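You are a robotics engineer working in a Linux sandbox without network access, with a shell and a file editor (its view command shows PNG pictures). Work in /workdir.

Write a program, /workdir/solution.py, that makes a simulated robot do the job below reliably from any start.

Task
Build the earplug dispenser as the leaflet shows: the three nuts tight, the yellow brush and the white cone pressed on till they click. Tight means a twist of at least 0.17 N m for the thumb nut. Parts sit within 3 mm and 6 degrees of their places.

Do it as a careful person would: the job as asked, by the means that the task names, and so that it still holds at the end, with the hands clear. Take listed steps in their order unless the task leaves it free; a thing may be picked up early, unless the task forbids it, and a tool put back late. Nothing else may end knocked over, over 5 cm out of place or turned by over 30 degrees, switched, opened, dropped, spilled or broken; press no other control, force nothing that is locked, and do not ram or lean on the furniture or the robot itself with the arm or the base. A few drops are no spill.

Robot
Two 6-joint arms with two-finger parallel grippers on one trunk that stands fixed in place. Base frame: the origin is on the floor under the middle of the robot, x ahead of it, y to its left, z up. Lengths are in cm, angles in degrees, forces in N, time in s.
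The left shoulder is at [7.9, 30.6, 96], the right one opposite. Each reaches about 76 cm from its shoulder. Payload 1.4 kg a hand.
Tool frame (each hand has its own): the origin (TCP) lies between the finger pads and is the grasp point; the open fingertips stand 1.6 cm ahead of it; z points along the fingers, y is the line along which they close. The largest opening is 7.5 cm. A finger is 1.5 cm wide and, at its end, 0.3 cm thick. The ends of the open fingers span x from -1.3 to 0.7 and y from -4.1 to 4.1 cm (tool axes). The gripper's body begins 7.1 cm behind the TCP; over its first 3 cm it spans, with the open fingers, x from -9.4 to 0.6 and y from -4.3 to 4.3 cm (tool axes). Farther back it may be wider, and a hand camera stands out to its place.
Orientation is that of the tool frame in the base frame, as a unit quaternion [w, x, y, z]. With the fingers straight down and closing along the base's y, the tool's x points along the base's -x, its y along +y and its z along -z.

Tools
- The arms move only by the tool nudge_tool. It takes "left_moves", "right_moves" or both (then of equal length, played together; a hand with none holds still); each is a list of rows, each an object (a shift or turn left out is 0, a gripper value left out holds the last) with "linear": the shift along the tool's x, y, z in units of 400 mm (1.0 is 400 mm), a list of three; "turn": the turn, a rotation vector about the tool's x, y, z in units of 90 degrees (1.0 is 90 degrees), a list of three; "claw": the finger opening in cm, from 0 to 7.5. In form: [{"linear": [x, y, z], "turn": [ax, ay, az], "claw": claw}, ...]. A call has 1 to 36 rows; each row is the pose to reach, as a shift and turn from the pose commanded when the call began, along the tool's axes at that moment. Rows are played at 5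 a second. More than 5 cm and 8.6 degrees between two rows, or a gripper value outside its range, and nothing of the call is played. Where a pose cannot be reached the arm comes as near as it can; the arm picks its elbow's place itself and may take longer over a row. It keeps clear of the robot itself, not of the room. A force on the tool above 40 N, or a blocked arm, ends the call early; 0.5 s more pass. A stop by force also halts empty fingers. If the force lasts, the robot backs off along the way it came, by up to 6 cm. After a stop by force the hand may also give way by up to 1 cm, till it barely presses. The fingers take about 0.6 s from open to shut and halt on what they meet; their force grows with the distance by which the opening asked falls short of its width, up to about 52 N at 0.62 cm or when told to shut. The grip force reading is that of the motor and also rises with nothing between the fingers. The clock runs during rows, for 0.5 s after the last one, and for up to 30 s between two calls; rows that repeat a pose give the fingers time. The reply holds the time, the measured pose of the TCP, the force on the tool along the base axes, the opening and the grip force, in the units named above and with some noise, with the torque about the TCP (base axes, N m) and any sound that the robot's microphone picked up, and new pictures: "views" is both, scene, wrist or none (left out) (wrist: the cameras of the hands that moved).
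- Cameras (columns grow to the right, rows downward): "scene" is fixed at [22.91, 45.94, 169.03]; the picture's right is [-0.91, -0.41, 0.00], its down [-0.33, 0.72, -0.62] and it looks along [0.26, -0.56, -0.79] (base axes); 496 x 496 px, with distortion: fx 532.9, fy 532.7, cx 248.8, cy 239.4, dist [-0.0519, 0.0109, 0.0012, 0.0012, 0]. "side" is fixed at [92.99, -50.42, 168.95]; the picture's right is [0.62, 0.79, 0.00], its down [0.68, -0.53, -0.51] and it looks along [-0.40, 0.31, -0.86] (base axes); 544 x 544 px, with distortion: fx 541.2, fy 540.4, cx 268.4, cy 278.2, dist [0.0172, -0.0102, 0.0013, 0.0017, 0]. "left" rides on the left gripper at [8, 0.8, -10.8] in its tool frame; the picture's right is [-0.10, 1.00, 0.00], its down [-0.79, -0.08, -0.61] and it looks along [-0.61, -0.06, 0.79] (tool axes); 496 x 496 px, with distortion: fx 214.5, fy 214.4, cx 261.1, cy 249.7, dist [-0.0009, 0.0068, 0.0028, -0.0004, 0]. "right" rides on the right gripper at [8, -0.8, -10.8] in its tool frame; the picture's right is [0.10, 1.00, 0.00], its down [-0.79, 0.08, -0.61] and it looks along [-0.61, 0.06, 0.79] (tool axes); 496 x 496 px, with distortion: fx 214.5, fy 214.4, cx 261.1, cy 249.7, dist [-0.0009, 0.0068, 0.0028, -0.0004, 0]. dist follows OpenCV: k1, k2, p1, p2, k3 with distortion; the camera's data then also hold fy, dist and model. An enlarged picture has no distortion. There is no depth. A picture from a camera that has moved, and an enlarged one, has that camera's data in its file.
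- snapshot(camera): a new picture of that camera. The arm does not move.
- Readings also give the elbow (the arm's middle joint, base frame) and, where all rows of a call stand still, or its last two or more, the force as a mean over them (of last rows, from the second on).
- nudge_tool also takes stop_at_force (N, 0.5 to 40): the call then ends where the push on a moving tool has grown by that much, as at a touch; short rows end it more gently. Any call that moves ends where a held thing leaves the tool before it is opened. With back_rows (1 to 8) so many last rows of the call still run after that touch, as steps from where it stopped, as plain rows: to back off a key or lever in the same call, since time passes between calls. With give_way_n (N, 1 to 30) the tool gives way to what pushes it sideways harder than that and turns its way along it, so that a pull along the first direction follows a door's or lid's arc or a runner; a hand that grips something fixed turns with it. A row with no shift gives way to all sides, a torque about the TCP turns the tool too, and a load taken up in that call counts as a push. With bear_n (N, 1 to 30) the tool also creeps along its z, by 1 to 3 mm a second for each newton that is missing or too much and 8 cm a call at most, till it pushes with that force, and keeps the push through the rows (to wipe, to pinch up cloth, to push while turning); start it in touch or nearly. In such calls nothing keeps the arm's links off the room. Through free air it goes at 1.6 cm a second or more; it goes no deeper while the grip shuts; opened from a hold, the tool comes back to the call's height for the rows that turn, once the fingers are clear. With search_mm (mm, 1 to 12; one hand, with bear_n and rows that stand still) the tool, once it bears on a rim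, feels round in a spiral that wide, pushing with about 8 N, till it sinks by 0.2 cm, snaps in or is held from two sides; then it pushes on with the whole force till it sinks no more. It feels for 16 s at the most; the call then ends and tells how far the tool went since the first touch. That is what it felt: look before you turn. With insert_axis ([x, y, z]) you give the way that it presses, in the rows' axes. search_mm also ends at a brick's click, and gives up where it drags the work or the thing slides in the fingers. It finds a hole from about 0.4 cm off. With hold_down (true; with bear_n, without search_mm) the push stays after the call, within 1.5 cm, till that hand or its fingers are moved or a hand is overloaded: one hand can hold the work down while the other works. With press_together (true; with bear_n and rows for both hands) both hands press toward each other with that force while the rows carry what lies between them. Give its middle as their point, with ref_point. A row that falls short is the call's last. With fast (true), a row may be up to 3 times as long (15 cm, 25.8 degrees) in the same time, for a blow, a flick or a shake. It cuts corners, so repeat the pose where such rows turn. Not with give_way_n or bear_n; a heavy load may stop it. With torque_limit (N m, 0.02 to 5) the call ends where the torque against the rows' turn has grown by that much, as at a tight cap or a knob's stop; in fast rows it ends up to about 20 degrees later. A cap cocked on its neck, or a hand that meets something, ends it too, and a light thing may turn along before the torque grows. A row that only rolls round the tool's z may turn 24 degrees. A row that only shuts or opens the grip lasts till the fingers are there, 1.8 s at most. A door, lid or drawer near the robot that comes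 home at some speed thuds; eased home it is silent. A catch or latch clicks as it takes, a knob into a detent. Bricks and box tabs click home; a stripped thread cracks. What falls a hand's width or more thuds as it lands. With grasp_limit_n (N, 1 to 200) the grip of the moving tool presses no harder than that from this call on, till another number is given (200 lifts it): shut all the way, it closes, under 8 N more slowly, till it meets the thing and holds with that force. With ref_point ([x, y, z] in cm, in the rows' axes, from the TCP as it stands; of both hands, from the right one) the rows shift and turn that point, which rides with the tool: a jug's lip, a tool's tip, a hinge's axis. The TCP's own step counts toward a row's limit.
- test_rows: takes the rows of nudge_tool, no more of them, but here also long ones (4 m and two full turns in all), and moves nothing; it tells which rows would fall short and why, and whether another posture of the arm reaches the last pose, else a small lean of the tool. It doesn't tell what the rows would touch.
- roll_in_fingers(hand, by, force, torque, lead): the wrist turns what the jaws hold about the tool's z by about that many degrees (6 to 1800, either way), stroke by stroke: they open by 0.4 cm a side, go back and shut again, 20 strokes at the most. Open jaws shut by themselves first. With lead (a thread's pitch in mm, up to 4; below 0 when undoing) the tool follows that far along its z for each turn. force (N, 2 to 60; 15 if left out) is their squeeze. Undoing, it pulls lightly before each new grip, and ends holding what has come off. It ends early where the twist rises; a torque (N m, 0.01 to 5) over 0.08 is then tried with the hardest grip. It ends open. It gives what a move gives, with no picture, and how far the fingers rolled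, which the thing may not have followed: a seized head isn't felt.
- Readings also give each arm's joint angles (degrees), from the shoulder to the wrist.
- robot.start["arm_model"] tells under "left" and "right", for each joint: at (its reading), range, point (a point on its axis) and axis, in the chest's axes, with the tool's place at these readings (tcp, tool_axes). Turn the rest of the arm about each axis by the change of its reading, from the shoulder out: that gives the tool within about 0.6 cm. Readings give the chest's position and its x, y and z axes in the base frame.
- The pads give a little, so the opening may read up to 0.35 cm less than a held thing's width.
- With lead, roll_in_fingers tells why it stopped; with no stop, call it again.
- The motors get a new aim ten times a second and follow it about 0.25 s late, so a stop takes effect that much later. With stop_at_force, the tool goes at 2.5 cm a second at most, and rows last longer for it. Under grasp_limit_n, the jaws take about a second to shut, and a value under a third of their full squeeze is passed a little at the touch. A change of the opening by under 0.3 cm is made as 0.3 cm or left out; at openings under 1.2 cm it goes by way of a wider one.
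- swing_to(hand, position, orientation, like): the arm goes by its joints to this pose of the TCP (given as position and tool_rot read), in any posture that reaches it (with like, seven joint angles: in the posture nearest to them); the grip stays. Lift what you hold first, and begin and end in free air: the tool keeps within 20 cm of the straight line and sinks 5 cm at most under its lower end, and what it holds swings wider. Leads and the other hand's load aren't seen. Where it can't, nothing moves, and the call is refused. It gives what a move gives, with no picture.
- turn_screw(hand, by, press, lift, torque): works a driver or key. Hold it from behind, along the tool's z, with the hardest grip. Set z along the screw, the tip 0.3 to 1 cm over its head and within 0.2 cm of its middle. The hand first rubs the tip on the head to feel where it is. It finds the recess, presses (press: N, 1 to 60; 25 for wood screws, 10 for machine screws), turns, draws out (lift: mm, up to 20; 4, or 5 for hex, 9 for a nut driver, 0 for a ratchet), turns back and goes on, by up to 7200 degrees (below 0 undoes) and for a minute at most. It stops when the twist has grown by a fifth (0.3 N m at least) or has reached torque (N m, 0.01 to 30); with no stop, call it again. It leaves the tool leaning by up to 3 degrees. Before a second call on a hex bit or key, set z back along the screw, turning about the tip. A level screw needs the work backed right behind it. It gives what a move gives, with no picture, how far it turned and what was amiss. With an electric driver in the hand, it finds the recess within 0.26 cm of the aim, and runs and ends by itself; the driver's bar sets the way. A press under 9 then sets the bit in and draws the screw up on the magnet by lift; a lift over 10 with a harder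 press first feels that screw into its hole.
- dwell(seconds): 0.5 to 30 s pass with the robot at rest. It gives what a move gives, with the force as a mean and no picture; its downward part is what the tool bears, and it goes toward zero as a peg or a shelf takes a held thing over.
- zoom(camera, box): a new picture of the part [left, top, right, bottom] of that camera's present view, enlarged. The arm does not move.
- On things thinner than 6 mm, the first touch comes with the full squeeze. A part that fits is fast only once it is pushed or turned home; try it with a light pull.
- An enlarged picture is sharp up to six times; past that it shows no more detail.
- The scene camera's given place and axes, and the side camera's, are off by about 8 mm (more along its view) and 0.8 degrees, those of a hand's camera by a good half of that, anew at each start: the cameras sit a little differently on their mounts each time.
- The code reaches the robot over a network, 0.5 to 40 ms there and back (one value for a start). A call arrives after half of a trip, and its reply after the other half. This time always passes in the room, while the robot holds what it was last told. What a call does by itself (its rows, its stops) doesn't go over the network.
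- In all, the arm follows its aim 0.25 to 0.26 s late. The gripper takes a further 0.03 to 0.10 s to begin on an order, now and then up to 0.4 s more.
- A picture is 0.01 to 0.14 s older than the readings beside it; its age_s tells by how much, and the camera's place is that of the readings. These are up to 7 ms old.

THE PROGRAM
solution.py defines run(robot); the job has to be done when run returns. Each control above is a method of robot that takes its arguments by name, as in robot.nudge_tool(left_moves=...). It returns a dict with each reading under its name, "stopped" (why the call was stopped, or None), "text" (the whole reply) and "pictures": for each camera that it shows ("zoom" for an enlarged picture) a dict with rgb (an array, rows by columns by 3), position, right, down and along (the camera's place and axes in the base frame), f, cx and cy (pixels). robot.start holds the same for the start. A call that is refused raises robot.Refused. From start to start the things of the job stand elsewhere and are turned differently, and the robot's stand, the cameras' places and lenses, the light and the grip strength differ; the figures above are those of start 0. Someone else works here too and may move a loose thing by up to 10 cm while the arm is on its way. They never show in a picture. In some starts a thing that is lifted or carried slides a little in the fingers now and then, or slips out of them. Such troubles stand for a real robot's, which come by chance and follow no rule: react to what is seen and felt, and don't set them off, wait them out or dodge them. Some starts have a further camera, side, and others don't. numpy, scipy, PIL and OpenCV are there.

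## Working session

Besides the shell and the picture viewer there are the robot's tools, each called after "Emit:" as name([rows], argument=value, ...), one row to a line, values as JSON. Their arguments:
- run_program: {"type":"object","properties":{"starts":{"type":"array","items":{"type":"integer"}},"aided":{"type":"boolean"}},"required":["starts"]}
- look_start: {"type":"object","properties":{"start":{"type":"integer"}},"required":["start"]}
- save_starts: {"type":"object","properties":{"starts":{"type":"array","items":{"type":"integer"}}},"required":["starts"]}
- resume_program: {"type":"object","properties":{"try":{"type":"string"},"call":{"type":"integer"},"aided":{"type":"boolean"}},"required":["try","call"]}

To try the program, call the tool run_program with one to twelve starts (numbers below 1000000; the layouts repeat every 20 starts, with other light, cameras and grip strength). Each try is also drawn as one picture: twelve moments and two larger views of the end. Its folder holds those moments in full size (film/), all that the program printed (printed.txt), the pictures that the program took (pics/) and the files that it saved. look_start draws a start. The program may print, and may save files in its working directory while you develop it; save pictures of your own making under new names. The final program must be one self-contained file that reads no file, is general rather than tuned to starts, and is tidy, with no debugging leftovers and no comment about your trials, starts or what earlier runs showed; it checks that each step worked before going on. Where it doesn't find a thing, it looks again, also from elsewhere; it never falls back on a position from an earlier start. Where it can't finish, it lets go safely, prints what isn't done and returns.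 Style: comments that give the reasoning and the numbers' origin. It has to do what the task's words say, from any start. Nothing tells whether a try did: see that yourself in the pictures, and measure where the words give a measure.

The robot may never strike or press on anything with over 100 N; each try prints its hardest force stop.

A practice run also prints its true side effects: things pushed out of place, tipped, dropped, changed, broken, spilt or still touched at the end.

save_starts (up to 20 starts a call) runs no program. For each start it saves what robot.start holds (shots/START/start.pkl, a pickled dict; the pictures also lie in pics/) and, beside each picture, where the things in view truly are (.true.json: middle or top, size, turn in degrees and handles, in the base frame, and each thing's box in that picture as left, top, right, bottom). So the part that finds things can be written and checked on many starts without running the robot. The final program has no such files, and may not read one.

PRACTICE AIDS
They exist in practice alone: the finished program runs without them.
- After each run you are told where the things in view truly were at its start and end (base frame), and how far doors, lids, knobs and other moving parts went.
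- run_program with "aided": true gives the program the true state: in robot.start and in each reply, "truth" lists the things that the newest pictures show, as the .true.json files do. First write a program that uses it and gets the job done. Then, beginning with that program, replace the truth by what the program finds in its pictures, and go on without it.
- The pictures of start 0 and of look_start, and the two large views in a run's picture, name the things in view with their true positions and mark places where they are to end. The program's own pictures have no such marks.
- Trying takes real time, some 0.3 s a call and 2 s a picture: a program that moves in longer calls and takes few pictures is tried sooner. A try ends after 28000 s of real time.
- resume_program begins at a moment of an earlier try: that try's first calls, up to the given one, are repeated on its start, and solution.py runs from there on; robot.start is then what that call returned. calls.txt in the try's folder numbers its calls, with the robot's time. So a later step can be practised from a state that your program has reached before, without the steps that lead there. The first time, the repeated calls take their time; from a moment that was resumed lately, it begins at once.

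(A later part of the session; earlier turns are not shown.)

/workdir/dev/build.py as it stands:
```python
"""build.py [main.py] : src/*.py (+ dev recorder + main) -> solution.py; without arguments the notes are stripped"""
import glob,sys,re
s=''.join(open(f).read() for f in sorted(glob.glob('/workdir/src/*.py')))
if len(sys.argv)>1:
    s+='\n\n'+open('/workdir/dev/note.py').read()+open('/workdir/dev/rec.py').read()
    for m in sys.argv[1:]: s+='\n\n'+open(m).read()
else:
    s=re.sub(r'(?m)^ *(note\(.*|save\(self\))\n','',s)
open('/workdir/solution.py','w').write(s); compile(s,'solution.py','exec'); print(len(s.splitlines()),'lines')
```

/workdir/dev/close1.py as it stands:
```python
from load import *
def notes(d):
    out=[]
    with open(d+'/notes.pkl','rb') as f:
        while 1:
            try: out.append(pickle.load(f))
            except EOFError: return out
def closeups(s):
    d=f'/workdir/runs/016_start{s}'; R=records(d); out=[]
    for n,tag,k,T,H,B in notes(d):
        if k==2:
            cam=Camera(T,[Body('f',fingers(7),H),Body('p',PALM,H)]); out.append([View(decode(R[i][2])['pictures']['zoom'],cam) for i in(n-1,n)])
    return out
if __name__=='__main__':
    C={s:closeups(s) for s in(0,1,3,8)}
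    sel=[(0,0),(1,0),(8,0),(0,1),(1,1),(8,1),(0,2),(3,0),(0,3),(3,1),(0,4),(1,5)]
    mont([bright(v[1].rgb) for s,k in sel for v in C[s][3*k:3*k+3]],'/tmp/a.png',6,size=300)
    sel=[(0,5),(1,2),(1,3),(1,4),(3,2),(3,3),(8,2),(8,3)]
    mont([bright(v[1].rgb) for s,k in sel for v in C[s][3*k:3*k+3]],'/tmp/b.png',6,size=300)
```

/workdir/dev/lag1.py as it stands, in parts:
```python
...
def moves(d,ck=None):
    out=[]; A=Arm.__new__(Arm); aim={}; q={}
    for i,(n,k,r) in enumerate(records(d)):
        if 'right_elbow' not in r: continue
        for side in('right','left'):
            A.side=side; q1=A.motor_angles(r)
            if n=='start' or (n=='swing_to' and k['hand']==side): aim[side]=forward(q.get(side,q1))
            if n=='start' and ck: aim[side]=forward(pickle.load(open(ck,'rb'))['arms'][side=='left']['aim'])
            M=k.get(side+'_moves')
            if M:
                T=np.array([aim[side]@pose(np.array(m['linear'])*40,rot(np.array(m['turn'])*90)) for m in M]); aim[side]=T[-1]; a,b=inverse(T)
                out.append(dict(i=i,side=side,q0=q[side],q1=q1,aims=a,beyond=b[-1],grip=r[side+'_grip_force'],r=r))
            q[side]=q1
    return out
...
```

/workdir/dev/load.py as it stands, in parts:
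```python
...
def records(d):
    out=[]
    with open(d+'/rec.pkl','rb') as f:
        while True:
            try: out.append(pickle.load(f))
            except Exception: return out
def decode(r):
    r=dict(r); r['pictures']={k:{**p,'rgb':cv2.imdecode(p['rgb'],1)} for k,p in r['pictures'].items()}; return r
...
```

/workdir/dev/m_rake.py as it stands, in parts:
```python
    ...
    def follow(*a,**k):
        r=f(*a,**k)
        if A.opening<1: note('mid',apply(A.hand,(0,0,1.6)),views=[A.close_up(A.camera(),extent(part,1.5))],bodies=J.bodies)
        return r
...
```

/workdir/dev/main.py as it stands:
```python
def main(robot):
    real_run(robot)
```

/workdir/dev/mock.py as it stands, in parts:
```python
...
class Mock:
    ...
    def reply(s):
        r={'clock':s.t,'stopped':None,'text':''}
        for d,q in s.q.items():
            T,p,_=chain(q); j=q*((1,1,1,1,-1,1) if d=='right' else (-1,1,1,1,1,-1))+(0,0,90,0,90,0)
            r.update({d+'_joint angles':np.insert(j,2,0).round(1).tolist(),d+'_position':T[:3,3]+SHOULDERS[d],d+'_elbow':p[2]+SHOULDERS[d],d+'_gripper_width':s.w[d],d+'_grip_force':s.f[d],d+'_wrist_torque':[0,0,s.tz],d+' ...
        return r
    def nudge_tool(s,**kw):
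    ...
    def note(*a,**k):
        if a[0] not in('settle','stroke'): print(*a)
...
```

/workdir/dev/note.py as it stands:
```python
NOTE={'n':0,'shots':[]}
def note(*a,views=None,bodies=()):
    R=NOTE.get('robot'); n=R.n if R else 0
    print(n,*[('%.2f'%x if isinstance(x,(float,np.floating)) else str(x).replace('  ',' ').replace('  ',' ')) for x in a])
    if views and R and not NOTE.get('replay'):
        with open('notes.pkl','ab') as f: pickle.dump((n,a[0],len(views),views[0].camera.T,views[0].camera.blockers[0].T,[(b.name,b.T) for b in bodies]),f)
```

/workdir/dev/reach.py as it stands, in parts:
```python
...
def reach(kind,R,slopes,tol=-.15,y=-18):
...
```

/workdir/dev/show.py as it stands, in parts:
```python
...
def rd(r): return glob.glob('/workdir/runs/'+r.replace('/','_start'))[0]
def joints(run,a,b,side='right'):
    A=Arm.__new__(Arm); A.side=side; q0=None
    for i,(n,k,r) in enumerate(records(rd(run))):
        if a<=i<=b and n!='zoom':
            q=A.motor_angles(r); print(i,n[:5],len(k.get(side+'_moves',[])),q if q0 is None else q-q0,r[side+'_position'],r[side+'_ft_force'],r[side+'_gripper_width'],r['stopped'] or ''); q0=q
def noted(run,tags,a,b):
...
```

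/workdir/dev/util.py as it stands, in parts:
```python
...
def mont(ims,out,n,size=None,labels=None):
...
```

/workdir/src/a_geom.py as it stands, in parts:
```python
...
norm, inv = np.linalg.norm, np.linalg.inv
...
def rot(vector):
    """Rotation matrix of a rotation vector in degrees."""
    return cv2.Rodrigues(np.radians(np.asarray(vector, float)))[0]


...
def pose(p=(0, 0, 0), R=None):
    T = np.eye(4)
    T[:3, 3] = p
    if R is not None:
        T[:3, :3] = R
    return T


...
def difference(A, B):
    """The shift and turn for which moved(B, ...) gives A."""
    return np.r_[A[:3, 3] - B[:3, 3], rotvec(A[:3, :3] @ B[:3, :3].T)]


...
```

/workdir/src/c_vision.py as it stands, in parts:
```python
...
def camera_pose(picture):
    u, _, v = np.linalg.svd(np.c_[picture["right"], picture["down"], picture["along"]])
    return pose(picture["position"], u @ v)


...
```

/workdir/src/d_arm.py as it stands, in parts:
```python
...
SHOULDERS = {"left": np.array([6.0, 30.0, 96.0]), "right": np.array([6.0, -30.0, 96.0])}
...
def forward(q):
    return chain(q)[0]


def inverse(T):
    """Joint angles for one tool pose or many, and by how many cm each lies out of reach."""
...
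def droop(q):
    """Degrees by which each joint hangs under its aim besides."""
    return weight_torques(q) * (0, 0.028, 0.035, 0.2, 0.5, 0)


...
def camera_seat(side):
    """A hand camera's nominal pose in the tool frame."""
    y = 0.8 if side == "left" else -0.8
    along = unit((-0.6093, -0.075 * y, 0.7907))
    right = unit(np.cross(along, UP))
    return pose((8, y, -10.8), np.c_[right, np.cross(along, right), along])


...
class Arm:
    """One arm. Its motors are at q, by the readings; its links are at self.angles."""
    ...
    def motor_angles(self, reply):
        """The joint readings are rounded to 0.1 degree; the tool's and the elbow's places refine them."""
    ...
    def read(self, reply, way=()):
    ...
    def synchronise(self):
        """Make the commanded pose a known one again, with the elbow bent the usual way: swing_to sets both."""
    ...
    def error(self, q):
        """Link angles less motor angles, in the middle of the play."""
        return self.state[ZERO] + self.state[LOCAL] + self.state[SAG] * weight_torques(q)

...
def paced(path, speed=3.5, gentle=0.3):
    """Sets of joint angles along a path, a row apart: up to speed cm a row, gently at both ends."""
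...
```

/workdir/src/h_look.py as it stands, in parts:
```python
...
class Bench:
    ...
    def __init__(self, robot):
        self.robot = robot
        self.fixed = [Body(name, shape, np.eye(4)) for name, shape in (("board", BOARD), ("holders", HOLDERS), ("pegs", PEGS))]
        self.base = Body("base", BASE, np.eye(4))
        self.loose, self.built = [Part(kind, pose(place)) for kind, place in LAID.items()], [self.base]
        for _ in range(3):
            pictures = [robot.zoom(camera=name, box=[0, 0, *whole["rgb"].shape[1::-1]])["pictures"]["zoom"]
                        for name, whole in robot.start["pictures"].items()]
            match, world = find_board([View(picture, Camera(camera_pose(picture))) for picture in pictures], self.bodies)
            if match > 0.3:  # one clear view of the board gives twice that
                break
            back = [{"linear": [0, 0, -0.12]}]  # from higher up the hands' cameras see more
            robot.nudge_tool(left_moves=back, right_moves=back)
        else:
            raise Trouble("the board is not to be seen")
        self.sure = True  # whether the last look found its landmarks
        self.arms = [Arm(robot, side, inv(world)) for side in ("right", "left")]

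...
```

```bash
cd /workdir/dev
cat > s_.py <<'E'
from show import *
for run in ['034/199','034/195','034/183']:
    R=records(rd(run)); last=None; out=[]
    for i,(n,k,r) in enumerate(R):
        if n!='zoom': last=r; li=i; continue
        s=k['camera']
        if s!='right' or last is None: continue
        A=Arm.__new__(Arm); A.side=s; q=A.motor_angles(last)
        T=pose(SHOULDERS[s])@forward(q)@camera_seat(s); P=camera_pose(r['pictures']['zoom'])
        out.append((i,i-li,difference(P,T),q))
    m=np.median([o[2] for o in out],0)
    for i,k,d,q in out:
        if norm((d-m)[:3])>0.15: print(run,i,k,d-m,q)
E
timeout 400 python s_.py | head -30
```

```text
034/199 912 2 [ 0.15  0.01  0.26 -0.02 -0.48 -0.06] [ -1.4   81.73 -60.96  21.63   5.11 -20.2 ]
034/199 929 2 [-0.08 -0.01 -0.17  0.04  0.39 -0.05] [ -1.44  80.85 -60.08  20.32   7.3  -21.5 ]
034/199 975 1 [-0.08  0.   -0.15 -0.    0.26 -0.01] [ -1.31  82.15 -61.78  21.9    6.08 -20.8 ]
```

```bash
cd /workdir/dev; cat > s_.py <<'E'
from show import *
R=records(rd('034/199'))
for i in list(range(907,915))+[927,928,929,962,963,964,965,966,967]:
    n,k,r=R[i]
    if n=='zoom':
        p=r['pictures']['zoom']; print(i,'zoom',[round(x) for x in k['box']],{a:b for a,b in p.items() if a in('age_s','position','along')},r['text'][:100].replace('\n',' '))
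    else: print(i,n,len(k.get('right_moves',[])),r['clock'],r['right_joint angles'],r['right_elbow'],[l for l in r['text'].split('\n') if not l.startswith(('clock','left_','right_','chest'))])
E
timeout 400 python s_.py | cut -c1-330
```

```text
907 nudge_tool 23 1773.5 [-0.4, 55.4, 0.0, 61.0, 34.1, 88.9, 0.6] [29.71, -30.19, 110.98] ["right joints allow a turn about the tool's z of: [120.0, -120.0]"]
908 zoom [0, 0, 496, 496] {'position': array([ 50.15, -30.78,  87.9 ]), 'along': array([ 0.92,  0.06, -0.39]), 'age_s': 0.046} 1.01 times; it has an f, cx and cy of its own
909 zoom [204, 164, 287, 247] {'position': array([ 50.15, -30.78,  87.9 ]), 'along': array([ 0.92,  0.06, -0.39]), 'age_s': 0.047} 5.98 times; it has an f, cx and cy of its own
910 nudge_tool 17 1778.6 [-1.4, 81.7, 0.0, 29.0, 21.6, 84.9, -20.2] [34.1, -30.71, 99.79] ["right joints allow a turn about the tool's z of: [140.0, -90.0]"]
911 zoom [0, 0, 496, 496] {'position': array([ 61.55, -35.77,  79.18]), 'along': array([ 0.94,  0.31, -0.11]), 'age_s': 0.027} 1.01 times; it has an f, cx and cy of its own
912 zoom [230, 134, 318, 222] {'position': array([ 61.7 , -35.77,  79.46]), 'along': array([ 0.95,  0.31, -0.1 ]), 'age_s': 0.034} 5.61 times; it has an f, cx and cy of its own
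913 nudge_tool 11 1782.3 [-1.3, 76.1, 0.0, 27.2, 26.1, 84.9, -20.1] [33.6, -30.61, 102.39] ["right joints allow a turn about the tool's z of: [140.0, -100.0]"]
914 nudge_tool 25 1788.0 [-30.1, -14.6, 0.0, 105.6, 81.4, 88.8, 0.0] [2.0, -27.71, 121.51] ["right joints allow a turn about the tool's z of: [130.0, -130.0]"]
927 nudge_tool 17 1848.5 [-1.5, 80.8, 0.0, 29.9, 20.3, 82.7, -21.5] [34.1, -30.68, 100.17] ["right joints allow a turn about the tool's z of: [140.0, -90.0]"]
928 zoom [0, 0, 496, 496] {'position': array([ 62.13, -35.85,  79.65]), 'along': array([ 0.93,  0.35, -0.08]), 'age_s': 0.042} 1.01 times; it has an f, cx and cy of its own
929 zoom [233, 113, 324, 205] {'position': array([ 62.03, -35.85,  79.44]), 'along': array([ 0.93,  0.35, -0.09]), 'age_s': 0.046} 5.38 times; it has an f, cx and cy of its own
962 nudge_tool 17 1997.4 [-1.4, 82.5, 0.0, 28.1, 22.5, 84.0, -20.7] [34.2, -30.69, 99.37] ["right joints allow a turn about the tool's z of: [140.0, -90.0]"]
963 zoom [0, 0, 496, 496] {'position': array([ 61.53, -35.74,  78.91]), 'along': array([ 0.94,  0.33, -0.11]), 'age_s': 0.039} 1.01 times; it has an f, cx and cy of its own
964 zoom [228, 141, 315, 229] {'position': array([ 61.53, -35.73,  78.91]), 'along': array([ 0.94,  0.33, -0.11]), 'age_s': 0.019} 5.63 times; it has an f, cx and cy of its own
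965 nudge_tool 11 2001.2 [-1.3, 75.9, 0.0, 27.9, 26.3, 84.1, -20.6] [33.6, -30.61, 102.4] ["right joints allow a turn about the tool's z of: [140.0, -90.0]"]
966 nudge_tool 25 2007.4 [-30.2, -14.9, 0.0, 108.1, 81.0, 88.9, 0.1] [1.89, -27.59, 121.51] ["right joints allow a turn about the tool's z of: [130.0, -130.0]", 'stops so far: 1', 'stopped in row 25 (right hand): the arm was blocked; the commanded pose is now the measured one']
967 swing_to 0 2008.2 [-30.2, -14.8, 0.0, 109.5, 81.0, 88.8, 0.1] [1.89, -27.59, 121.51] ['stops so far: 1']
```

```bash
cd /workdir/dev; cat > s_.py <<'E'
from show import *
R=records(rd('034/199')); I=[];L=[]
for i in (911,928,945,963):
    w=decode(R[i][2])['pictures']['zoom']['rgb'].copy(); b=[int(x) for x in R[i+1][1]['box']]
    cv2.rectangle(w,tuple(b[:2]),tuple(b[2:]),(255,0,0),1); I.append(w); L.append(i)
for i in (912,929,946,964):
    I.append(decode(R[i][2])['pictures']['zoom']['rgb']); L.append(i)
mont(I,'/tmp/a.png',4,labels=L,size=400)
E
timeout 400 python s_.py
```

```text
(no output)
```

View /tmp/a.png

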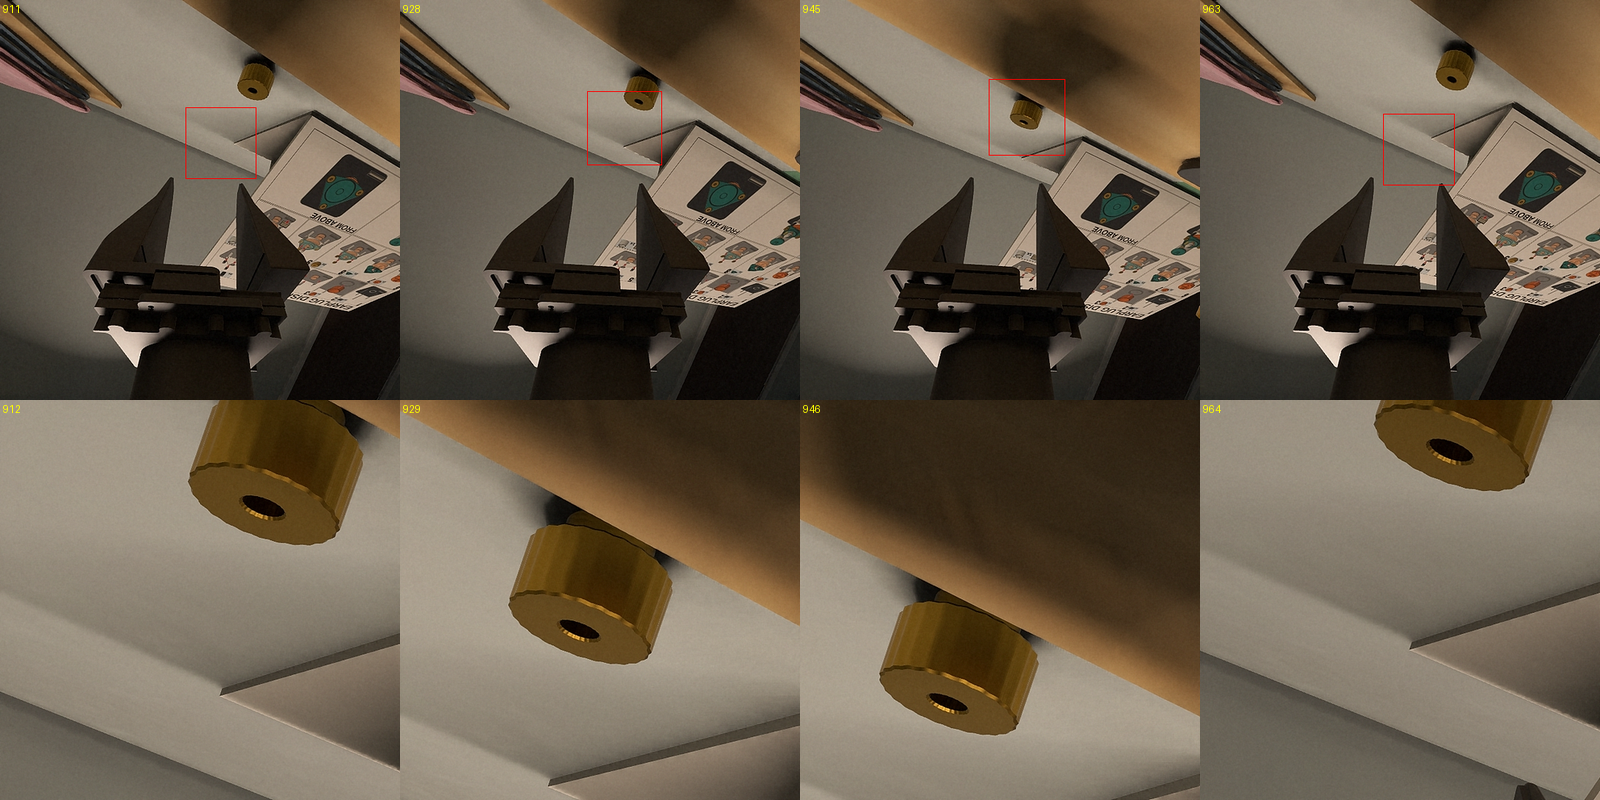

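```bash
cd /workdir/dev; cat > jit.py <<'E'
"""jit.py RUN...: looks at stretched postures: joints, jitter of the readings between the pictures, share"""
from show import *
for d in sorted(sum([glob.glob('/workdir/runs/%s_*'%p) for p in sys.argv[1:]],[])):
    if not os.path.exists(d+'/rec.pkl'): continue
    R=records(d); sh={int(l.split()[0]):l.split()[4] for l in open(d+'/log.txt') if ' look ' in l and l[0].isdigit()}
    for i,(n,k,r) in enumerate(R):
        if n!='zoom': last=r; li=i; continue
        s=k['camera']
        if s not in('left','right') or i not in sh or i-li<2: continue
        A=Arm.__new__(Arm); A.side=s; q=A.motor_angles(last)
        j=difference(camera_pose(r['pictures']['zoom']),camera_pose(R[li+1][2]['pictures']['zoom']))
        if q[2]<-51 or norm(j[:3])>0.12: print(d[-12:],i,s[0],q.round(0),'jit %.2f'%norm(j[:3]),sh[i],last[s+'_ft_force'][0])
E
timeout 560 python jit.py 030 031 032 033 034 | head -90
```

```text
030_start162 90 r [-20.  48. -29.  33.  23. -28.] jit 0.16 0.68 -2.6
030_start167 373 r [ 46.  75. -51.  13.   0.   2.] jit 0.01 0.43 2.7
030_start167 969 r [  5.  76. -52.  14.   4.  -2.] jit 0.04 0.62 -4.6
030_start167 1080 r [-13.  73. -54.   8. -14.   3.] jit 0.02 0.00 -5.9
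030_start173 254 r [ 36.  61. -33.  20.   0.  -1.] jit 0.13 0.54 -2.2
030_start175 329 r [  5.  78. -58.  19.   9.  -5.] jit 0.01 0.73 0.7
031_start179 84 r [ -3.  78. -52.  15.  15. -34.] jit 0.02 0.60 5.5
034_start183 472 l [-42.  66. -44.  -1.   3.   1.] jit 0.27 0.48 5.2
034_start195 337 r [  5.  76. -53.  14.   9.  -5.] jit 0.01 0.71 1.5
034_start195 1086 r [-13.  78. -64.  13. -16.   5.] jit 0.00 0.00 1.9
034_start195 1102 r [-13.  77. -63.  12. -17.   5.] jit 0.01 0.00 1.8
034_start195 1118 r [-13.  79. -66.  14. -16.   4.] jit 0.01 0.00 2.5
034_start195 1134 r [-13.  78. -64.  13. -17.   5.] jit 0.00 0.00 2.6
034_start199 912 r [ -1.  82. -61.  22.   5. -20.] jit 0.32 0.11 4.4
034_start199 929 r [ -1.  81. -60.  20.   7. -21.] jit 0.23 0.13 5.6
034_start199 946 r [ -1.  79. -57.  18.   4. -19.] jit 0.26 0.19 4.2
034_start199 964 r [ -1.  83. -62.  22.   6. -21.] jit 0.01 0.06 6.0
034_start199 976 r [ -1.  82. -62.  22.   6. -21.] jit 0.23 0.04 6.4
```

```bash
cd /workdir/dev; cat > m_chat.py <<'E'
def main(robot):
    A=Arm(robot,'right',np.eye(4))
    def jit(tag):
        Q=np.array([A.motor_angles(robot.dwell(seconds=0.5)) for _ in range(5)])
        note(tag,Q[-1],'sd',Q.std(0),A.reply['right_position'],A.reply['right_ft_force'])
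    def go(q,tag=''):
        try: A.follow(paced(np.linspace(A.angles,np.array(q,float)+A.error(np.array(q,float)),12),4.0),5.4)
        except Trouble as t: note(t)
        jit(tag)
    home=(-0.4,55,-29,34,1,0.6)
    go((-0.4,30,-20,50,1,0.6))
    for w in ((5,-20),(0,0)):
      for dz in (8,0):
        go(home,'home')
        for j3 in (-50,-54,-58,-62,-65):
            j2=79.3-(j3+57.3)*0.5-dz
            go((-1.4,j2,j3,39.6-j2-j3,*w),'dz%d'%dz)
        go((-1.4,75,-59,24,*w),'up')
    go((-30,-15,15,81,1,0),'park')
E
cd ..; python dev/build.py dev/common.py dev/m_chat.py
```

```text
2333 lines
```

Emit:
run_program(starts=[199], aided=true)

```text
start 199: the program ran to its end; ended at 232 s after 181 calls; force stops 0; side effects: none; picture: runs/035_start199/film.png
truly, at the start (base frame, cm): catch cup middle [46.5, 3.0, 76.4], turned -90.0 degrees; long sleeve middle [40.0, 11.4, 76.2], turned -80.0 degrees; long sleeve middle [59.5, 30.7, 76.2], turned -52.0 degrees; long sleeve middle [67.8, 29.1, 76.2], turned 72.0 degrees; axle plate middle [62.6, 7.0, 77.1], turned -90.0 degrees; glide ring middle [54.0, 20.5, 76.2], turned -90.0 degrees; dosing wheel middle [65.0, 20.0, 77.5], turned -90.0 degrees; short sleeve middle [47.3, -14.8, 76.6], turned 116.0 degrees; short sleeve middle [46.2, -19.9, 76.6], turned 8.0 degrees; short sleeve middle [53.6, -35.7, 76.6], turned -113.0 degrees; collar plate middle [62.6, -30.5, 76.0], turned -90.0 degrees; hopper tube middle [66.4, -51.3, 78.9], turned -49.0 degrees; hopper lid middle [55.0, -44.5, 76.6], turned -90.0 degrees; sign card middle [45.0, -6.5, 77.2], turned -90.0 degrees; thumb nut middle [39.8, -18.5, 74.8], turned 165.0 degrees; thumb nut middle [74.0, -31.3, 74.8], turned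 6.0 degrees
truly, at the end (base frame, cm): catch cup middle [46.5, 3.0, 76.4], turned -90.0 degrees; long sleeve middle [40.0, 11.4, 76.2], turned -80.0 degrees; long sleeve middle [59.5, 30.7, 76.2], turned -52.0 degrees; long sleeve middle [67.8, 29.1, 76.2], turned 72.0 degrees; axle plate middle [62.6, 7.0, 77.1], turned -90.0 degrees; glide ring middle [54.0, 20.5, 76.2], turned -90.0 degrees; dosing wheel middle [65.0, 20.0, 77.5], turned -90.0 degrees; short sleeve middle [47.3, -14.8, 76.6], turned 116.0 degrees; short sleeve middle [46.2, -19.9, 76.6], turned 8.0 degrees; short sleeve middle [53.6, -35.7, 76.6], turned -113.0 degrees; collar plate middle [62.6, -30.5, 76.0], turned -90.0 degrees; hopper tube middle [66.4, -51.3, 78.9], turned -49.0 degrees; hopper lid middle [55.0, -44.5, 76.6], turned -90.0 degrees; sign card middle [45.0, -6.5, 77.2], turned -90.0 degrees; thumb nut middle [39.8, -18.5, 74.8], turned 165.0 degrees; thumb nut middle [74.0, -31.3, 74.8], turned 6.0 degrees
 real 247 {'swing_to': (1, 1), 'nudge_tool': (30, 82), 'dwell': (150, 163)}
```

```bash
cd /workdir; cut -c1-170 runs/035_start199/log.txt
```

```text
7  [ -0.04 29.94 -19.53 49.59 1.09 0.8 ] sd [0. 0.01 0.01 0.01 0. 0. ] [54.54, -29.65, 97.29] [-1.5, 0.5, -1.4]
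13 home [ -0.71 55.14 -28.79 33.5 1.2 0.7 ] sd [0.03 0.01 0.03 0.01 0.05 0. ] [62.49, -30.27, 82.51] [-4.1, 0.2, -1.2]
19 dz8 [ -1.62 67.11 -50.88 21.09 5.09 -19.8 ] sd [0. 0.01 0.01 0.03 0. 0. ] [74.19, -31.94, 87.36] [1.5, -0.1, 0.1]
25 dz8 [ -1.58 68.98 -53.96 23.02 5.09 -20.2 ] sd [0. 0. 0. 0. 0. 0.] [74.27, -31.92, 86.81] [-0.3, 1.2, -1.4]
31 dz8 [ -1.6 72.39 -60.11 26.69 5.11 -20.1 ] sd [0. 0.02 0.04 0.01 0. 0. ] [74.53, -31.95, 86.3] [5.2, 0.3, -0.6]
37 dz8 [ -1.59 76.79 -65.31 30.1 5.11 -20. ] sd [0. 0.01 0. 0. 0. 0. ] [74.23, -31.96, 84.01] [7.3, 0.2, -1.6]
43 dz8 [ -1.63 73.3 -63.67 28.12 5.1 -20. ] sd [0. 0.01 0.05 0.01 0. 0. ] [74.89, -31.99, 87.32] [-6.8, 0.3, 0.3]
49 up [ -1.58 75.96 -58.52 22.61 5.11 -19.9 ] sd [0.01 0.02 0.01 0.01 0. 0. ] [74.44, -31.95, 81.75] [1.7, 0.2, -1.4]
55 home [ -0.17 55.01 -28.02 33.98 0.93 0.61] sd [0.04 0.07 0.35 0.08 0.02 0.01] [61.44, -29.8, 81.65] [-3.6, -1.0, -0.7]
61 dz0 [ -1.64 75.54 -51.78 13.3 5.1 -20. ] sd [0.01 0.01 0.01 0.03 0. 0. ] [75.16, -31.98, 80.46] [2.7, -0.2, 0.5]
67 dz0 [ -1.62 77.99 -56.41 15.89 5.09 -20.1 ] sd [0. 0.01 0.03 0.04 0. 0. ] [75.29, -32.01, 79.87] [1.0, -0.8, -0.8]
73 dz0 [ -1.72 79.8 -57.28 17.4 5.18 -20.11] sd [0. 0.02 0.02 0.01 0. 0. ] [74.95, -32.0, 78.78] [2.1, -0.3, -0.5]
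79 dz0 [ -1.65 83.23 -62.79 20.4 5.19 -20.1 ] sd [0.01 0.15 0.3 0.13 0.01 0. ] [74.93, -31.97, 77.55] [5.9, 0.7, -1.5]
85 dz0 [ -1.68 81.29 -65.2 21.6 5.09 -20.1 ] sd [0.01 0.01 0.05 0.01 0. 0. ] [75.86, -32.08, 81.1] [1.2, -0.6, -0.1]
91 up [ -1.15 72.41 -56.57 23.02 4.79 -20.1 ] sd [0. 0.03 0.05 0.03 0. 0. ] [74.39, -31.5, 84.8] [-8.7, 0.4, 0.9]
97 home [ -0.18 55.1 -28.41 34.7 0.82 0.8 ] sd [0. 0.01 0.04 0.01 0. 0. ] [61.64, -29.81, 81.99] [-2.9, -0.5, -0.8]
103 dz8 [ -1.62 67.19 -50.85 20.87 -0.12 -0.01] sd [0. 0.01 0.03 0.01 0. 0. ] [74.0, -31.98, 87.12] [1.8, -1.4, 0.4]
109 dz8 [ -1.65 69.43 -55.36 23.31 0.2 -0.1 ] sd [0. 0.01 0.01 0.01 0. 0. ] [74.37, -31.92, 87.1] [2.0, 0.0, 0.6]
115 dz8 [ -1.64 71.37 -56.66 25.17 -0.2 -0.1 ] sd [0. 0.01 0.04 0.02 0. 0. ] [74.23, -32.0, 85.78] [7.0, 0.0, -0.5]
121 dz8 [ -1.6 76.48 -64.89 30.12 -0.09 -0.1 ] sd [0.01 0.11 0.26 0.13 0. 0. ] [73.86, -31.93, 83.88] [7.5, 0.0, -1.4]
127 dz8 [ -1.61 73.91 -65.62 28.9 0.21 -0.1 ] sd [0. 0.77 1.81 0.85 0. 0. ] [75.2, -31.89, 88.8] [-4.7, -0.5, 0.6]
133 up [ -1.59 75.75 -57.69 22.39 -0.27 -0.09] sd [0. 0.02 0.04 0.01 0. 0. ] [74.39, -31.95, 82.09] [0.6, 0.3, -1.8]
139 home [ -0.18 54.96 -28.4 34.4 1.01 0.6 ] sd [0. 0.01 0.04 0.01 0. 0. ] [61.84, -29.83, 82.21] [-3.5, -0.5, 0.0]
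145 dz0 [ -1.62 75.11 -50.78 13.12 0.01 -0.2 ] sd [0.01 0.05 0.11 0.04 0. 0. ] [74.71, -31.97, 80.12] [2.0, 1.0, 0.8]
151 dz0 [ -1.78 77.81 -55.87 15.91 0.02 0.21] sd [0.01 0. 0.01 0.01 0.01 0. ] [75.04, -32.11, 79.8] [2.0, -0.7, 0.2]
157 dz0 [ -1.22 79.35 -57.77 17.54 -0. -0. ] sd [0. 0. 0. 0. 0. 0.] [74.8, -31.46, 78.89] [2.0, -0.1, 0.3]
163 dz0 [ -1.21 84.39 -64.6 21.89 -0. -0. ] sd [0. 0.01 0.02 0.01 0. 0. ] [74.34, -31.44, 76.6] [6.4, 0.6, -2.5]
169 dz0 [ -1.2 83.47 -68.42 22.58 0.01 -0.1 ] sd [0.01 0.01 0.03 0.01 0. 0. ] [75.42, -31.41, 79.52] [-2.8, 0.5, 0.2]
175 up [ -1.13 72.82 -57.1 22.28 -0.02 -0.11] sd [0. 0.01 0.22 0.01 0. 0. ] [74.35, -31.38, 84.1] [-8.8, -0.4, -1.0]
181 park [-30.02 -15.07 15.59 81.22 1.08 0.9 ] sd [0. 0. 0.04 0. 0. 0. ] [22.31, -38.98, 102.67] [-1.3, 0.2, -2.2]
```

```bash
cd /workdir/dev; cat > s_.py <<'E'
from show import *
R=records(rd('035/199')); A=Arm.__new__(Arm); A.side='right'
for e in (55,79,121,127,145,175):
    print(e,np.array([A.motor_angles(R[i][2])[2] for i in range(e-5,e+1)]),[R[i][2]['right_ft_force'][0] for i in range(e-5,e+1)])
m=R[0][2]['arm_model']['right']; print({k:(v if k!='joints' else [j['range'] for j in v]) for k,v in m.items()})
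R=records(rd('034/199'))
for i in (907,910,927,962,966): print(i,R[i][2]['chest position'],R[i][2]['chest axes'])
# commanded joints of call 910
E
timeout 400 python s_.py | cut -c1-400
```

```text
55 [-26.76 -27.26 -27.28 -27.93 -28.   -28.02] [-3.6, -2.6, -2.3, -3.6, -2.7, -3.5]
79 [-63.67 -63.52 -63.31 -62.82 -62.82 -62.79] [5.9, 6.4, 5.9, 5.7, 4.7, 4.5]
121 [-64.78 -64.3  -65.02 -64.98 -64.88 -64.89] [7.5, 7.4, 6.5, 6.7, 6.6, 6.4]
127 [-62.69 -61.23 -66.03 -65.64 -65.63 -65.62] [-4.7, -7.8, 1.8, 1.4, 1.5, 1.6]
145 [-50.7  -51.03 -51.02 -50.8  -50.8  -50.78] [2.0, 2.8, 1.2, 1.9, 1.9, 1.8]
175 [-56.23 -56.52 -57.03 -57.03 -57.1  -57.1 ] [-8.8, -8.0, -7.6, -6.2, -8.3, -7.2]
{'at': [-5.75, 6.36, 0.0, 100.65, 74.38, 89.48, -7.12], 'range': [[-148.0, 173.0], [-88.0, 118.0], [0.0, 0.0], [2.0, 175.0], [-88.0, 88.0], [2.0, 178.0], [-118.0, 118.0]], 'point': [[6.0, -30.0, -4.09], [7.99, -30.2, 0.0], [7.99, -30.2, 0.0], [10.9, -30.49, 26.24], [35.95, -33.01, 24.81], [39.71, -33.39, 17.32], [35.7, -32.96, 13.89]], 'axis': [[0.0, 0.0, 1.0], [0.1002, 0.995, 0.0], [0.0, 0.0, 0.0
907 [0.0, -0.0, 96.0] [[1.0, 0.0, 0.0], [0.0, 1.0, 0.0], [0.0, 0.0, 1.0]]
910 [0.0, -0.0, 96.0] [[1.0, 0.0, 0.0], [0.0, 1.0, 0.0], [0.0, 0.0, 1.0]]
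927 [0.0, -0.0, 96.0] [[1.0, 0.0, 0.0], [0.0, 1.0, 0.0], [0.0, 0.0, 1.0]]
962 [0.0, -0.0, 96.0] [[1.0, 0.0, 0.0], [0.0, 1.0, 0.0], [0.0, 0.0, 1.0]]
966 [0.0, -0.0, 96.0] [[1.0, 0.0, 0.0], [0.0, 1.0, 0.0], [0.0, 0.0, 1.0]]
```

```bash
cd /workdir/dev; cat > s_.py <<'E'
from show import *
R=records(rd('034/199')); A=Arm.__new__(Arm); A.side='right'
out=[(A.motor_angles(R[i-3][2]),R[i][1]) for i in (910,927,962)]
pickle.dump(out,open('/tmp/rows.pkl','wb'))
q,k=out[0]; T0=forward(q-droop(q))
for m in k['right_moves']:
    T=T0@pose(np.array(m['linear'])*40,rot(np.array(m['turn'])*90)); a,b=inverse(T); print(a.round(1),'%.2f'%b,m.get('claw'))
E
timeout 400 python s_.py; cat > m_chat.py <<'E'
def main(robot):
    A=Arm(robot,'right',np.eye(4))
    def go(q):
        try: A.follow(paced(np.linspace(A.angles,np.array(q,float)+A.error(np.array(q,float)),12),4.0),5.4)
        except Trouble as t: note(t)
    go((-0.4,30,-20,50,1,0.6))
    for q,k in pickle.load(open('/tmp/rows.pkl','rb')):
        go(q); r=robot.nudge_tool(**k); note('end',A.motor_angles(r))
        for _ in range(4):
            robot.zoom(camera='right',box=[0,0,496,496]); r=robot.dwell(seconds=0.7); note(A.motor_angles(r))
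        A.read(r); A.synchronise(); go((-1.4,72,-57,24,5,-20))
E
cd ..; python dev/build.py dev/common.py dev/m_chat.py
```

```text
[ -0.1  52.6 -30.3  35.6   1.3   0.7] -3.76 None
[ -0.1  52.4 -30.8  36.3   1.3   0.7] -3.67 None
[ -0.1  51.9 -31.8  37.7   1.3   0.7] -3.52 None
[ -1.   56.6 -34.   38.9   2.4  -1. ] -3.14 None
[ -1.2  60.6 -40.2  35.9   3.1  -4.6] -2.21 None
[ -1.4  65.7 -48.   34.5   4.   -9.2] -1.23 None
[ -1.5  70.7 -55.8  33.2   4.9 -13.7] -0.49 5.4
[ -1.7  75.7 -63.3  31.7   5.7 -18.2] -0.01 5.4
[ -1.8  77.9 -63.2  26.8   6.3 -21. ] -0.01 5.4
[ -1.8  79.5 -58.8  22.9   6.3 -21. ] -0.27 5.4
[ -1.8  80.4 -57.5  20.7   6.3 -21. ] -0.36 5.4
[ -0.8  81.  -57.1  19.7   5.4 -20.1] -0.39 5.4
[ -0.8  81.4 -56.9  19.1   5.4 -20.1] -0.41 5.4
[ -0.8  81.6 -56.8  18.8   5.4 -20.1] -0.42 5.4
[ -0.8  81.6 -56.8  18.8   5.4 -20.1] -0.42 5.4
[ -0.8  81.6 -56.8  18.8   5.4 -20.1] -0.42 5.4
[ -0.8  79.3 -58.   19.9   5.4 -20.1] -0.33 5.4
2325 lines
```

Emit:
run_program(starts=[199], aided=true)

```text
start 199: the program ran to its end; ended at 55 s after 38 calls; force stops 0; side effects: none; picture: runs/036_start199/film.png
truly, at the start (base frame, cm): catch cup middle [46.5, 3.0, 76.4], turned -90.0 degrees; long sleeve middle [40.0, 11.4, 76.2], turned -80.0 degrees; long sleeve middle [59.5, 30.7, 76.2], turned -52.0 degrees; long sleeve middle [67.8, 29.1, 76.2], turned 72.0 degrees; axle plate middle [62.6, 7.0, 77.1], turned -90.0 degrees; glide ring middle [54.0, 20.5, 76.2], turned -90.0 degrees; dosing wheel middle [65.0, 20.0, 77.5], turned -90.0 degrees; short sleeve middle [47.3, -14.8, 76.6], turned 116.0 degrees; short sleeve middle [46.2, -19.9, 76.6], turned 8.0 degrees; short sleeve middle [53.6, -35.7, 76.6], turned -113.0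 degrees; collar plate middle [62.6, -30.5, 76.0], turned -90.0 degrees; hopper tube middle [66.4, -51.3, 78.9], turned -49.0 degrees; hopper lid middle [55.0, -44.5, 76.6], turned -90.0 degrees; sign card middle [45.0, -6.5, 77.2], turned -90.0 degrees; thumb nut middle [39.8, -18.5, 74.8], turned 165.0 degrees; thumb nut middle [74.0, -31.3, 74.8], turned 6.0 degrees
truly, at the end (base frame, cm): catch cup middle [46.5, 3.0, 76.4], turned -90.0 degrees; long sleeve middle [40.0, 11.4, 76.2], turned -80.0 degrees; long sleeve middle [59.5, 30.7, 76.2], turned -52.0 degrees; long sleeve middle [67.8, 29.1, 76.2], turned 72.0 degrees; axle plate middle [62.6, 7.0, 77.1], turned -90.0 degrees; glide ring middle [54.0, 20.5, 76.2], turned -90.0 degrees; dosing wheel middle [65.0, 20.0, 77.5], turned -90.0 degrees; short sleeve middle [47.3, -14.8, 76.6], turned 115.0 degrees; short sleeve middle [46.2, -19.9, 76.6], turned 8.0 degrees; short sleeve middle [51.8, -35.9, 76.6], turned -113.0 degrees; collar plate middle [59.9, -29.9, 76.0], turned -88.0 degrees; hopper tube middle [66.4, -51.3, 78.9], turned -49.0 degrees; hopper lid middle [55.0, -44.5, 76.6], turned -90.0 degrees; sign card middle [45.0, -6.5, 77.2], turned -90.0 degrees; thumb nut middle [39.8, -18.5, 74.8], turned 165.0 degrees; thumb nut middle [74.0, -31.3, 74.8], turned 6.0 degrees
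 real 71 {'swing_to': (4, 5), 'nudge_tool': (10, 40), 'zoom': (12, 12), 'dwell': (12, 14)}
```

```bash
cd /workdir; cut -c1-170 runs/036_start199/log.txt; cd dev; cat > s_.py <<'E'
from show import *
R=records(rd('036/199')); Z=[i for i,r in enumerate(R) if r[0]=='zoom']
mont([decode(R[i][2])['pictures']['zoom']['rgb'][:300,100:400] for i in Z],'/tmp/a.png',4,labels=Z,size=250)
E
python s_.py
```

```text
4 end [ -1.26 80.22 -59.08 20.7 5.1 -19.8 ]
6 [ -1.23 79.99 -58.49 20.5 5.09 -19.8 ]
8 [ -1.22 79.99 -58.49 20.51 5.1 -19.8 ]
10 [ -1.22 79.99 -58.49 20.5 5.1 -19.8 ]
12 [ -1.21 79.99 -58.48 20.52 5.1 -19.8 ]
16 end [ -1.08 88.04 -69.58 27.31 7.19 -21.2 ]
18 [ -1.08 89.33 -70.29 27.69 7.19 -21.2 ]
20 [ -1.08 89.3 -70.21 27.59 7.19 -21.2 ]
22 [ -1.09 88.9 -70.4 27.42 7.19 -21.2 ]
24 [ -1.09 87.34 -70.7 25.92 7.2 -21.3 ]
28 end [ -0.83 85.82 -64.2 24.01 6.09 -20.6 ]
30 [ -0.8 84.39 -65.38 23.81 6.1 -20.6 ]
32 [ -0.8 84.37 -65.31 23.8 6.1 -20.6 ]
34 [ -0.8 84.37 -64.89 23.82 6.1 -20.6 ]
36 [ -0.8 84.32 -64.8 23.8 6.1 -20.6 ]
```

View /tmp/a.png

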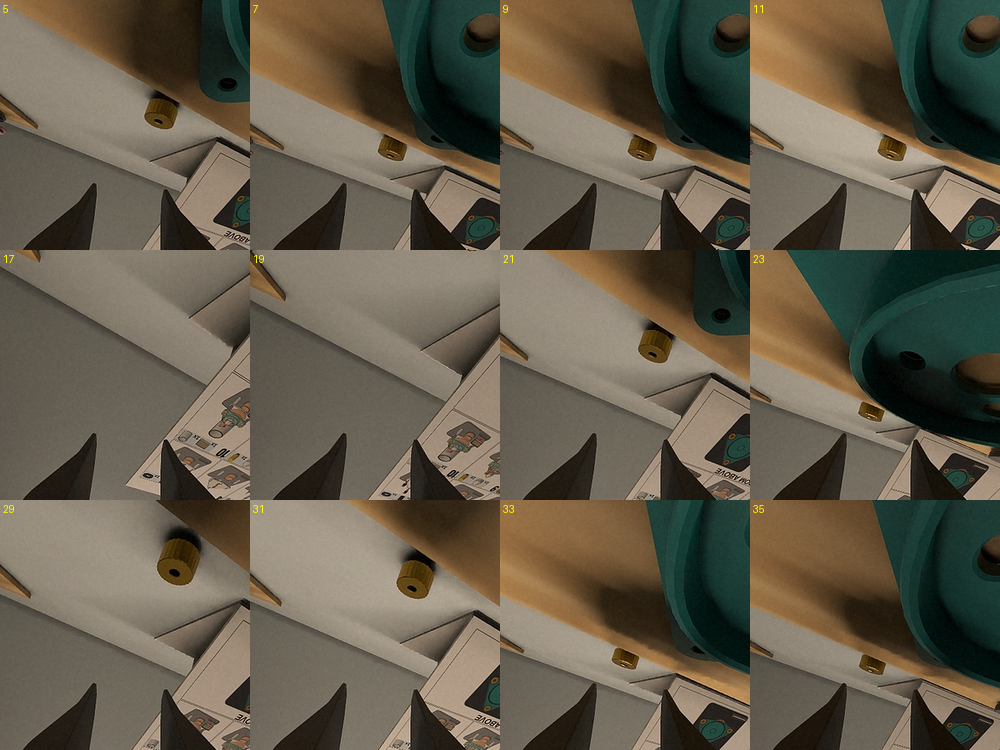

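View /workdir/runs/036_start199/film.png

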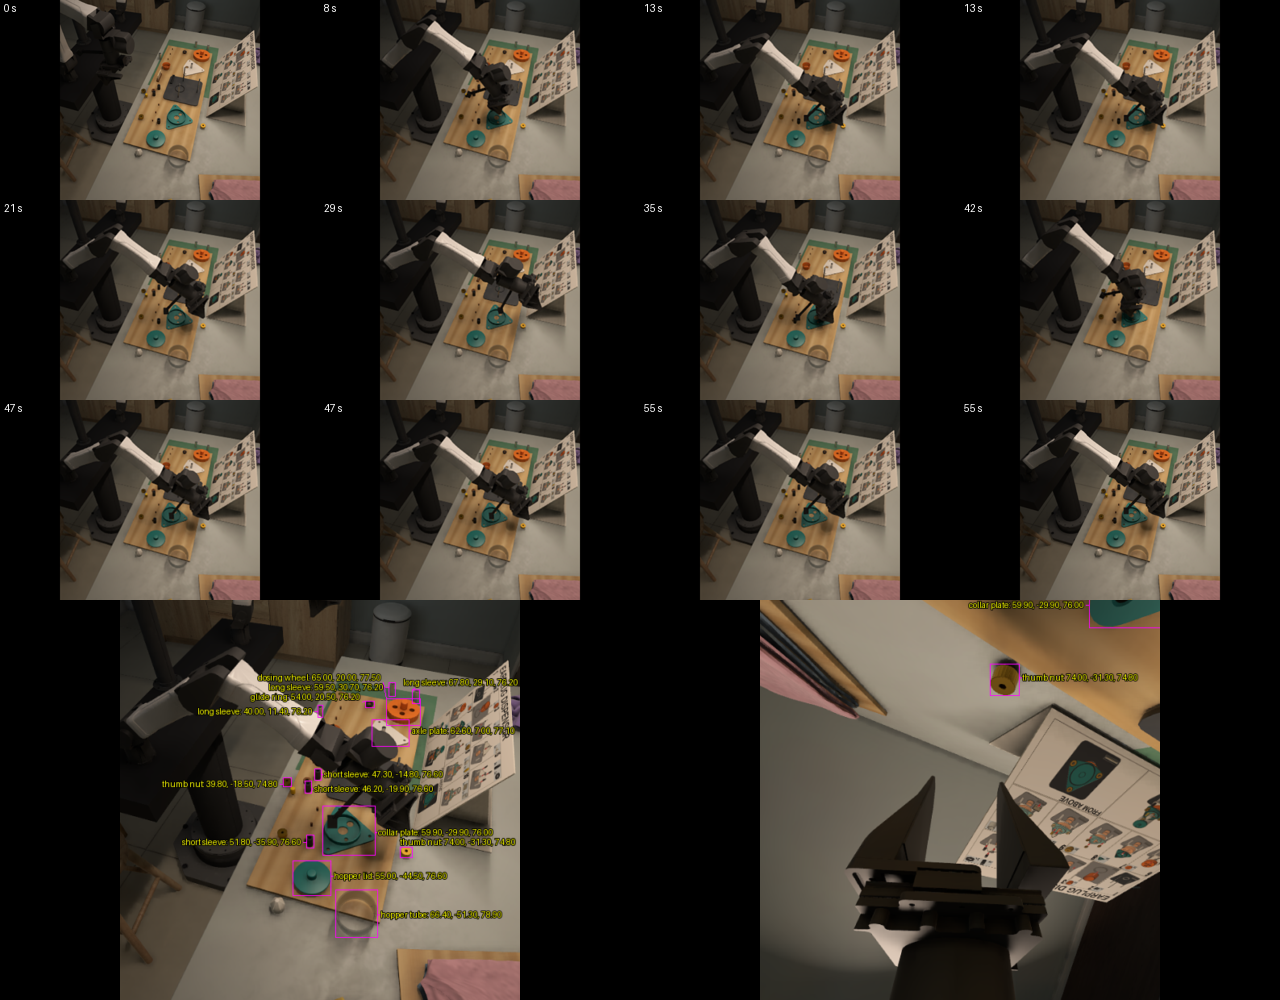

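```bash
cd /workdir
cut -c1-100 runs/036_start199/calls.txt | head -40 | tail -26 | tr '\n' ';' | cut -c1-1500; ls runs/036_start199/film
```

```text
13 17.9 s swing_to;14 21.1 s nudge_tool;15 24.7 s nudge_tool;16 29.1 s nudge_tool;17 29.2 s zoom;18 30.4 s dwell;19 30.4 s zoom;20 31.6 s dwell;21 31.6 s zoom;22 32.9 s dwell;23 32.9 s zoom;24 34.1 s dwell;25 35.0 s swing_to;26 38.1 s nudge_tool;27 41.7 s nudge_tool;28 45.8 s nudge_tool;29 45.8 s zoom;30 47.0 s dwell;31 47.0 s zoom;32 48.2 s dwell;33 48.2 s zoom;34 49.5 s dwell;35 49.5 s zoom;36 50.7 s dwell;37 51.5 s swing_to;38 54.8 s nudge_tool;
00_0s.png
01_8s.png
02_13s.png
03_13s.png
04_21s.png
05_29s.png
06_35s.png
07_42s.png
08_47s.png
09_47s.png
10_55s.png
11_55s.png
```

```bash
cd /workdir; sed -n '724,790p' runs/034_start195/log.txt | grep -v Setback | cut -c1-120 | grep -v "look\|base" ; echo; grep -n "blocked\|fell short" runs/03[04]_*/log.txt runs/02[89]_*/log.txt | grep STOP | cut -c1-110
```

```text
1080 SAVED real 5054
1080 LEG tube right 8.66 True 2221.90
1083 refit tube 0.77 [ 14.29 -30.34 -0.57] 8.16
1086 refit tube 0.67 [ 14.2 -30.35 -0.27] 11.90
1086 TROUBLE the tube can't be reached
1089 LEG tube right inf True 2243.00
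1089 TROUBLE the tube can't be reached
1096 found tube 0.49 [ 14.78 -30.3 3.44] 8.16
1096 LEG tube right 11.33 True 2284.10
1099 refit tube 0.77 [ 14.28 -30.35 -0.57] 8.16
1102 refit tube 0.63 [ 14.32 -30.32 -0.56] 9.19
1102 TROUBLE the tube can't be reached
1105 LEG tube right inf True 2302.60
1105 TROUBLE the tube can't be reached
1112 found tube 0.49 [ 14.79 -30.3 3.43] 8.16
1112 LEG tube right 12.86 True 2343.90
1115 refit tube 0.77 [ 14.27 -30.36 -0.56] 8.14
1118 refit tube 0.63 [ 14.41 -30.47 -0.56] 8.58
1118 TROUBLE the tube can't be reached
1121 LEG tube right inf True 2362.40
1121 TROUBLE the tube can't be reached
1128 found tube 0.49 [ 14.78 -30.3 3.43] 8.15
1128 LEG tube right 14.30 True 2403.60
1131 refit tube 0.70 [ 14.28 -30.38 -0.59] 8.59
1134 refit tube 0.66 [ 14.44 -30.43 -0.39] 8.09
1135 settle 0 0.68
1137 settle 1 0.64
1138 took tube right 0.29 58.90 [-0. -0.09 0.12 0.9 0.45 0.89]
1142 held tube 0.67 0.62 0.31 [0.05 0.04 0.35] [ 0.18 -0.06 -0.47]
1144 settle 1 1.03
1146 held tube 0.69 0.64 0.31 [0.04 0.06 0.35] [ 0.17 -0.1 -0.44]
1146 settle 0 0.87
1146 sink [ 0.12 -0.02 0.52] [1.5, 0.1, -0.6]
1147 sink [ 0.03 -0.06 -0.32] [-0.6, -0.3, -0.1]
1148 sink [-0.03 -0.03 -0.62] [-0.4, 0.0, 0.9]
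1150 held tube 0.64 0.61 0.29 [0.02 0.09 0.34] [-0.02 -0.3 0.1 ]
1150 engaged [-0.02 0.03 -0.54]
1150 down 0.66 [-0.01 0.01 0.66 -0.07 1.03 0.48] [-0.4, 0.0, 0.9]

runs/030_start169/log.txt:424:706 STOP ['the right forearm leant on something, up to 47 N', 'hardest press of 
runs/030_start169/log.txt:431:722 STOP ['the right forearm leant on something, up to 40 N', 'hardest press of 
runs/034_start199/log.txt:642:966 STOP ['stops so far: 1', 'stopped in row 25 (right hand): the arm was blocke
runs/034_start199/log.txt:654:978 STOP ['stops so far: 2', 'stopped in row 26 (right hand): the arm was blocke
```

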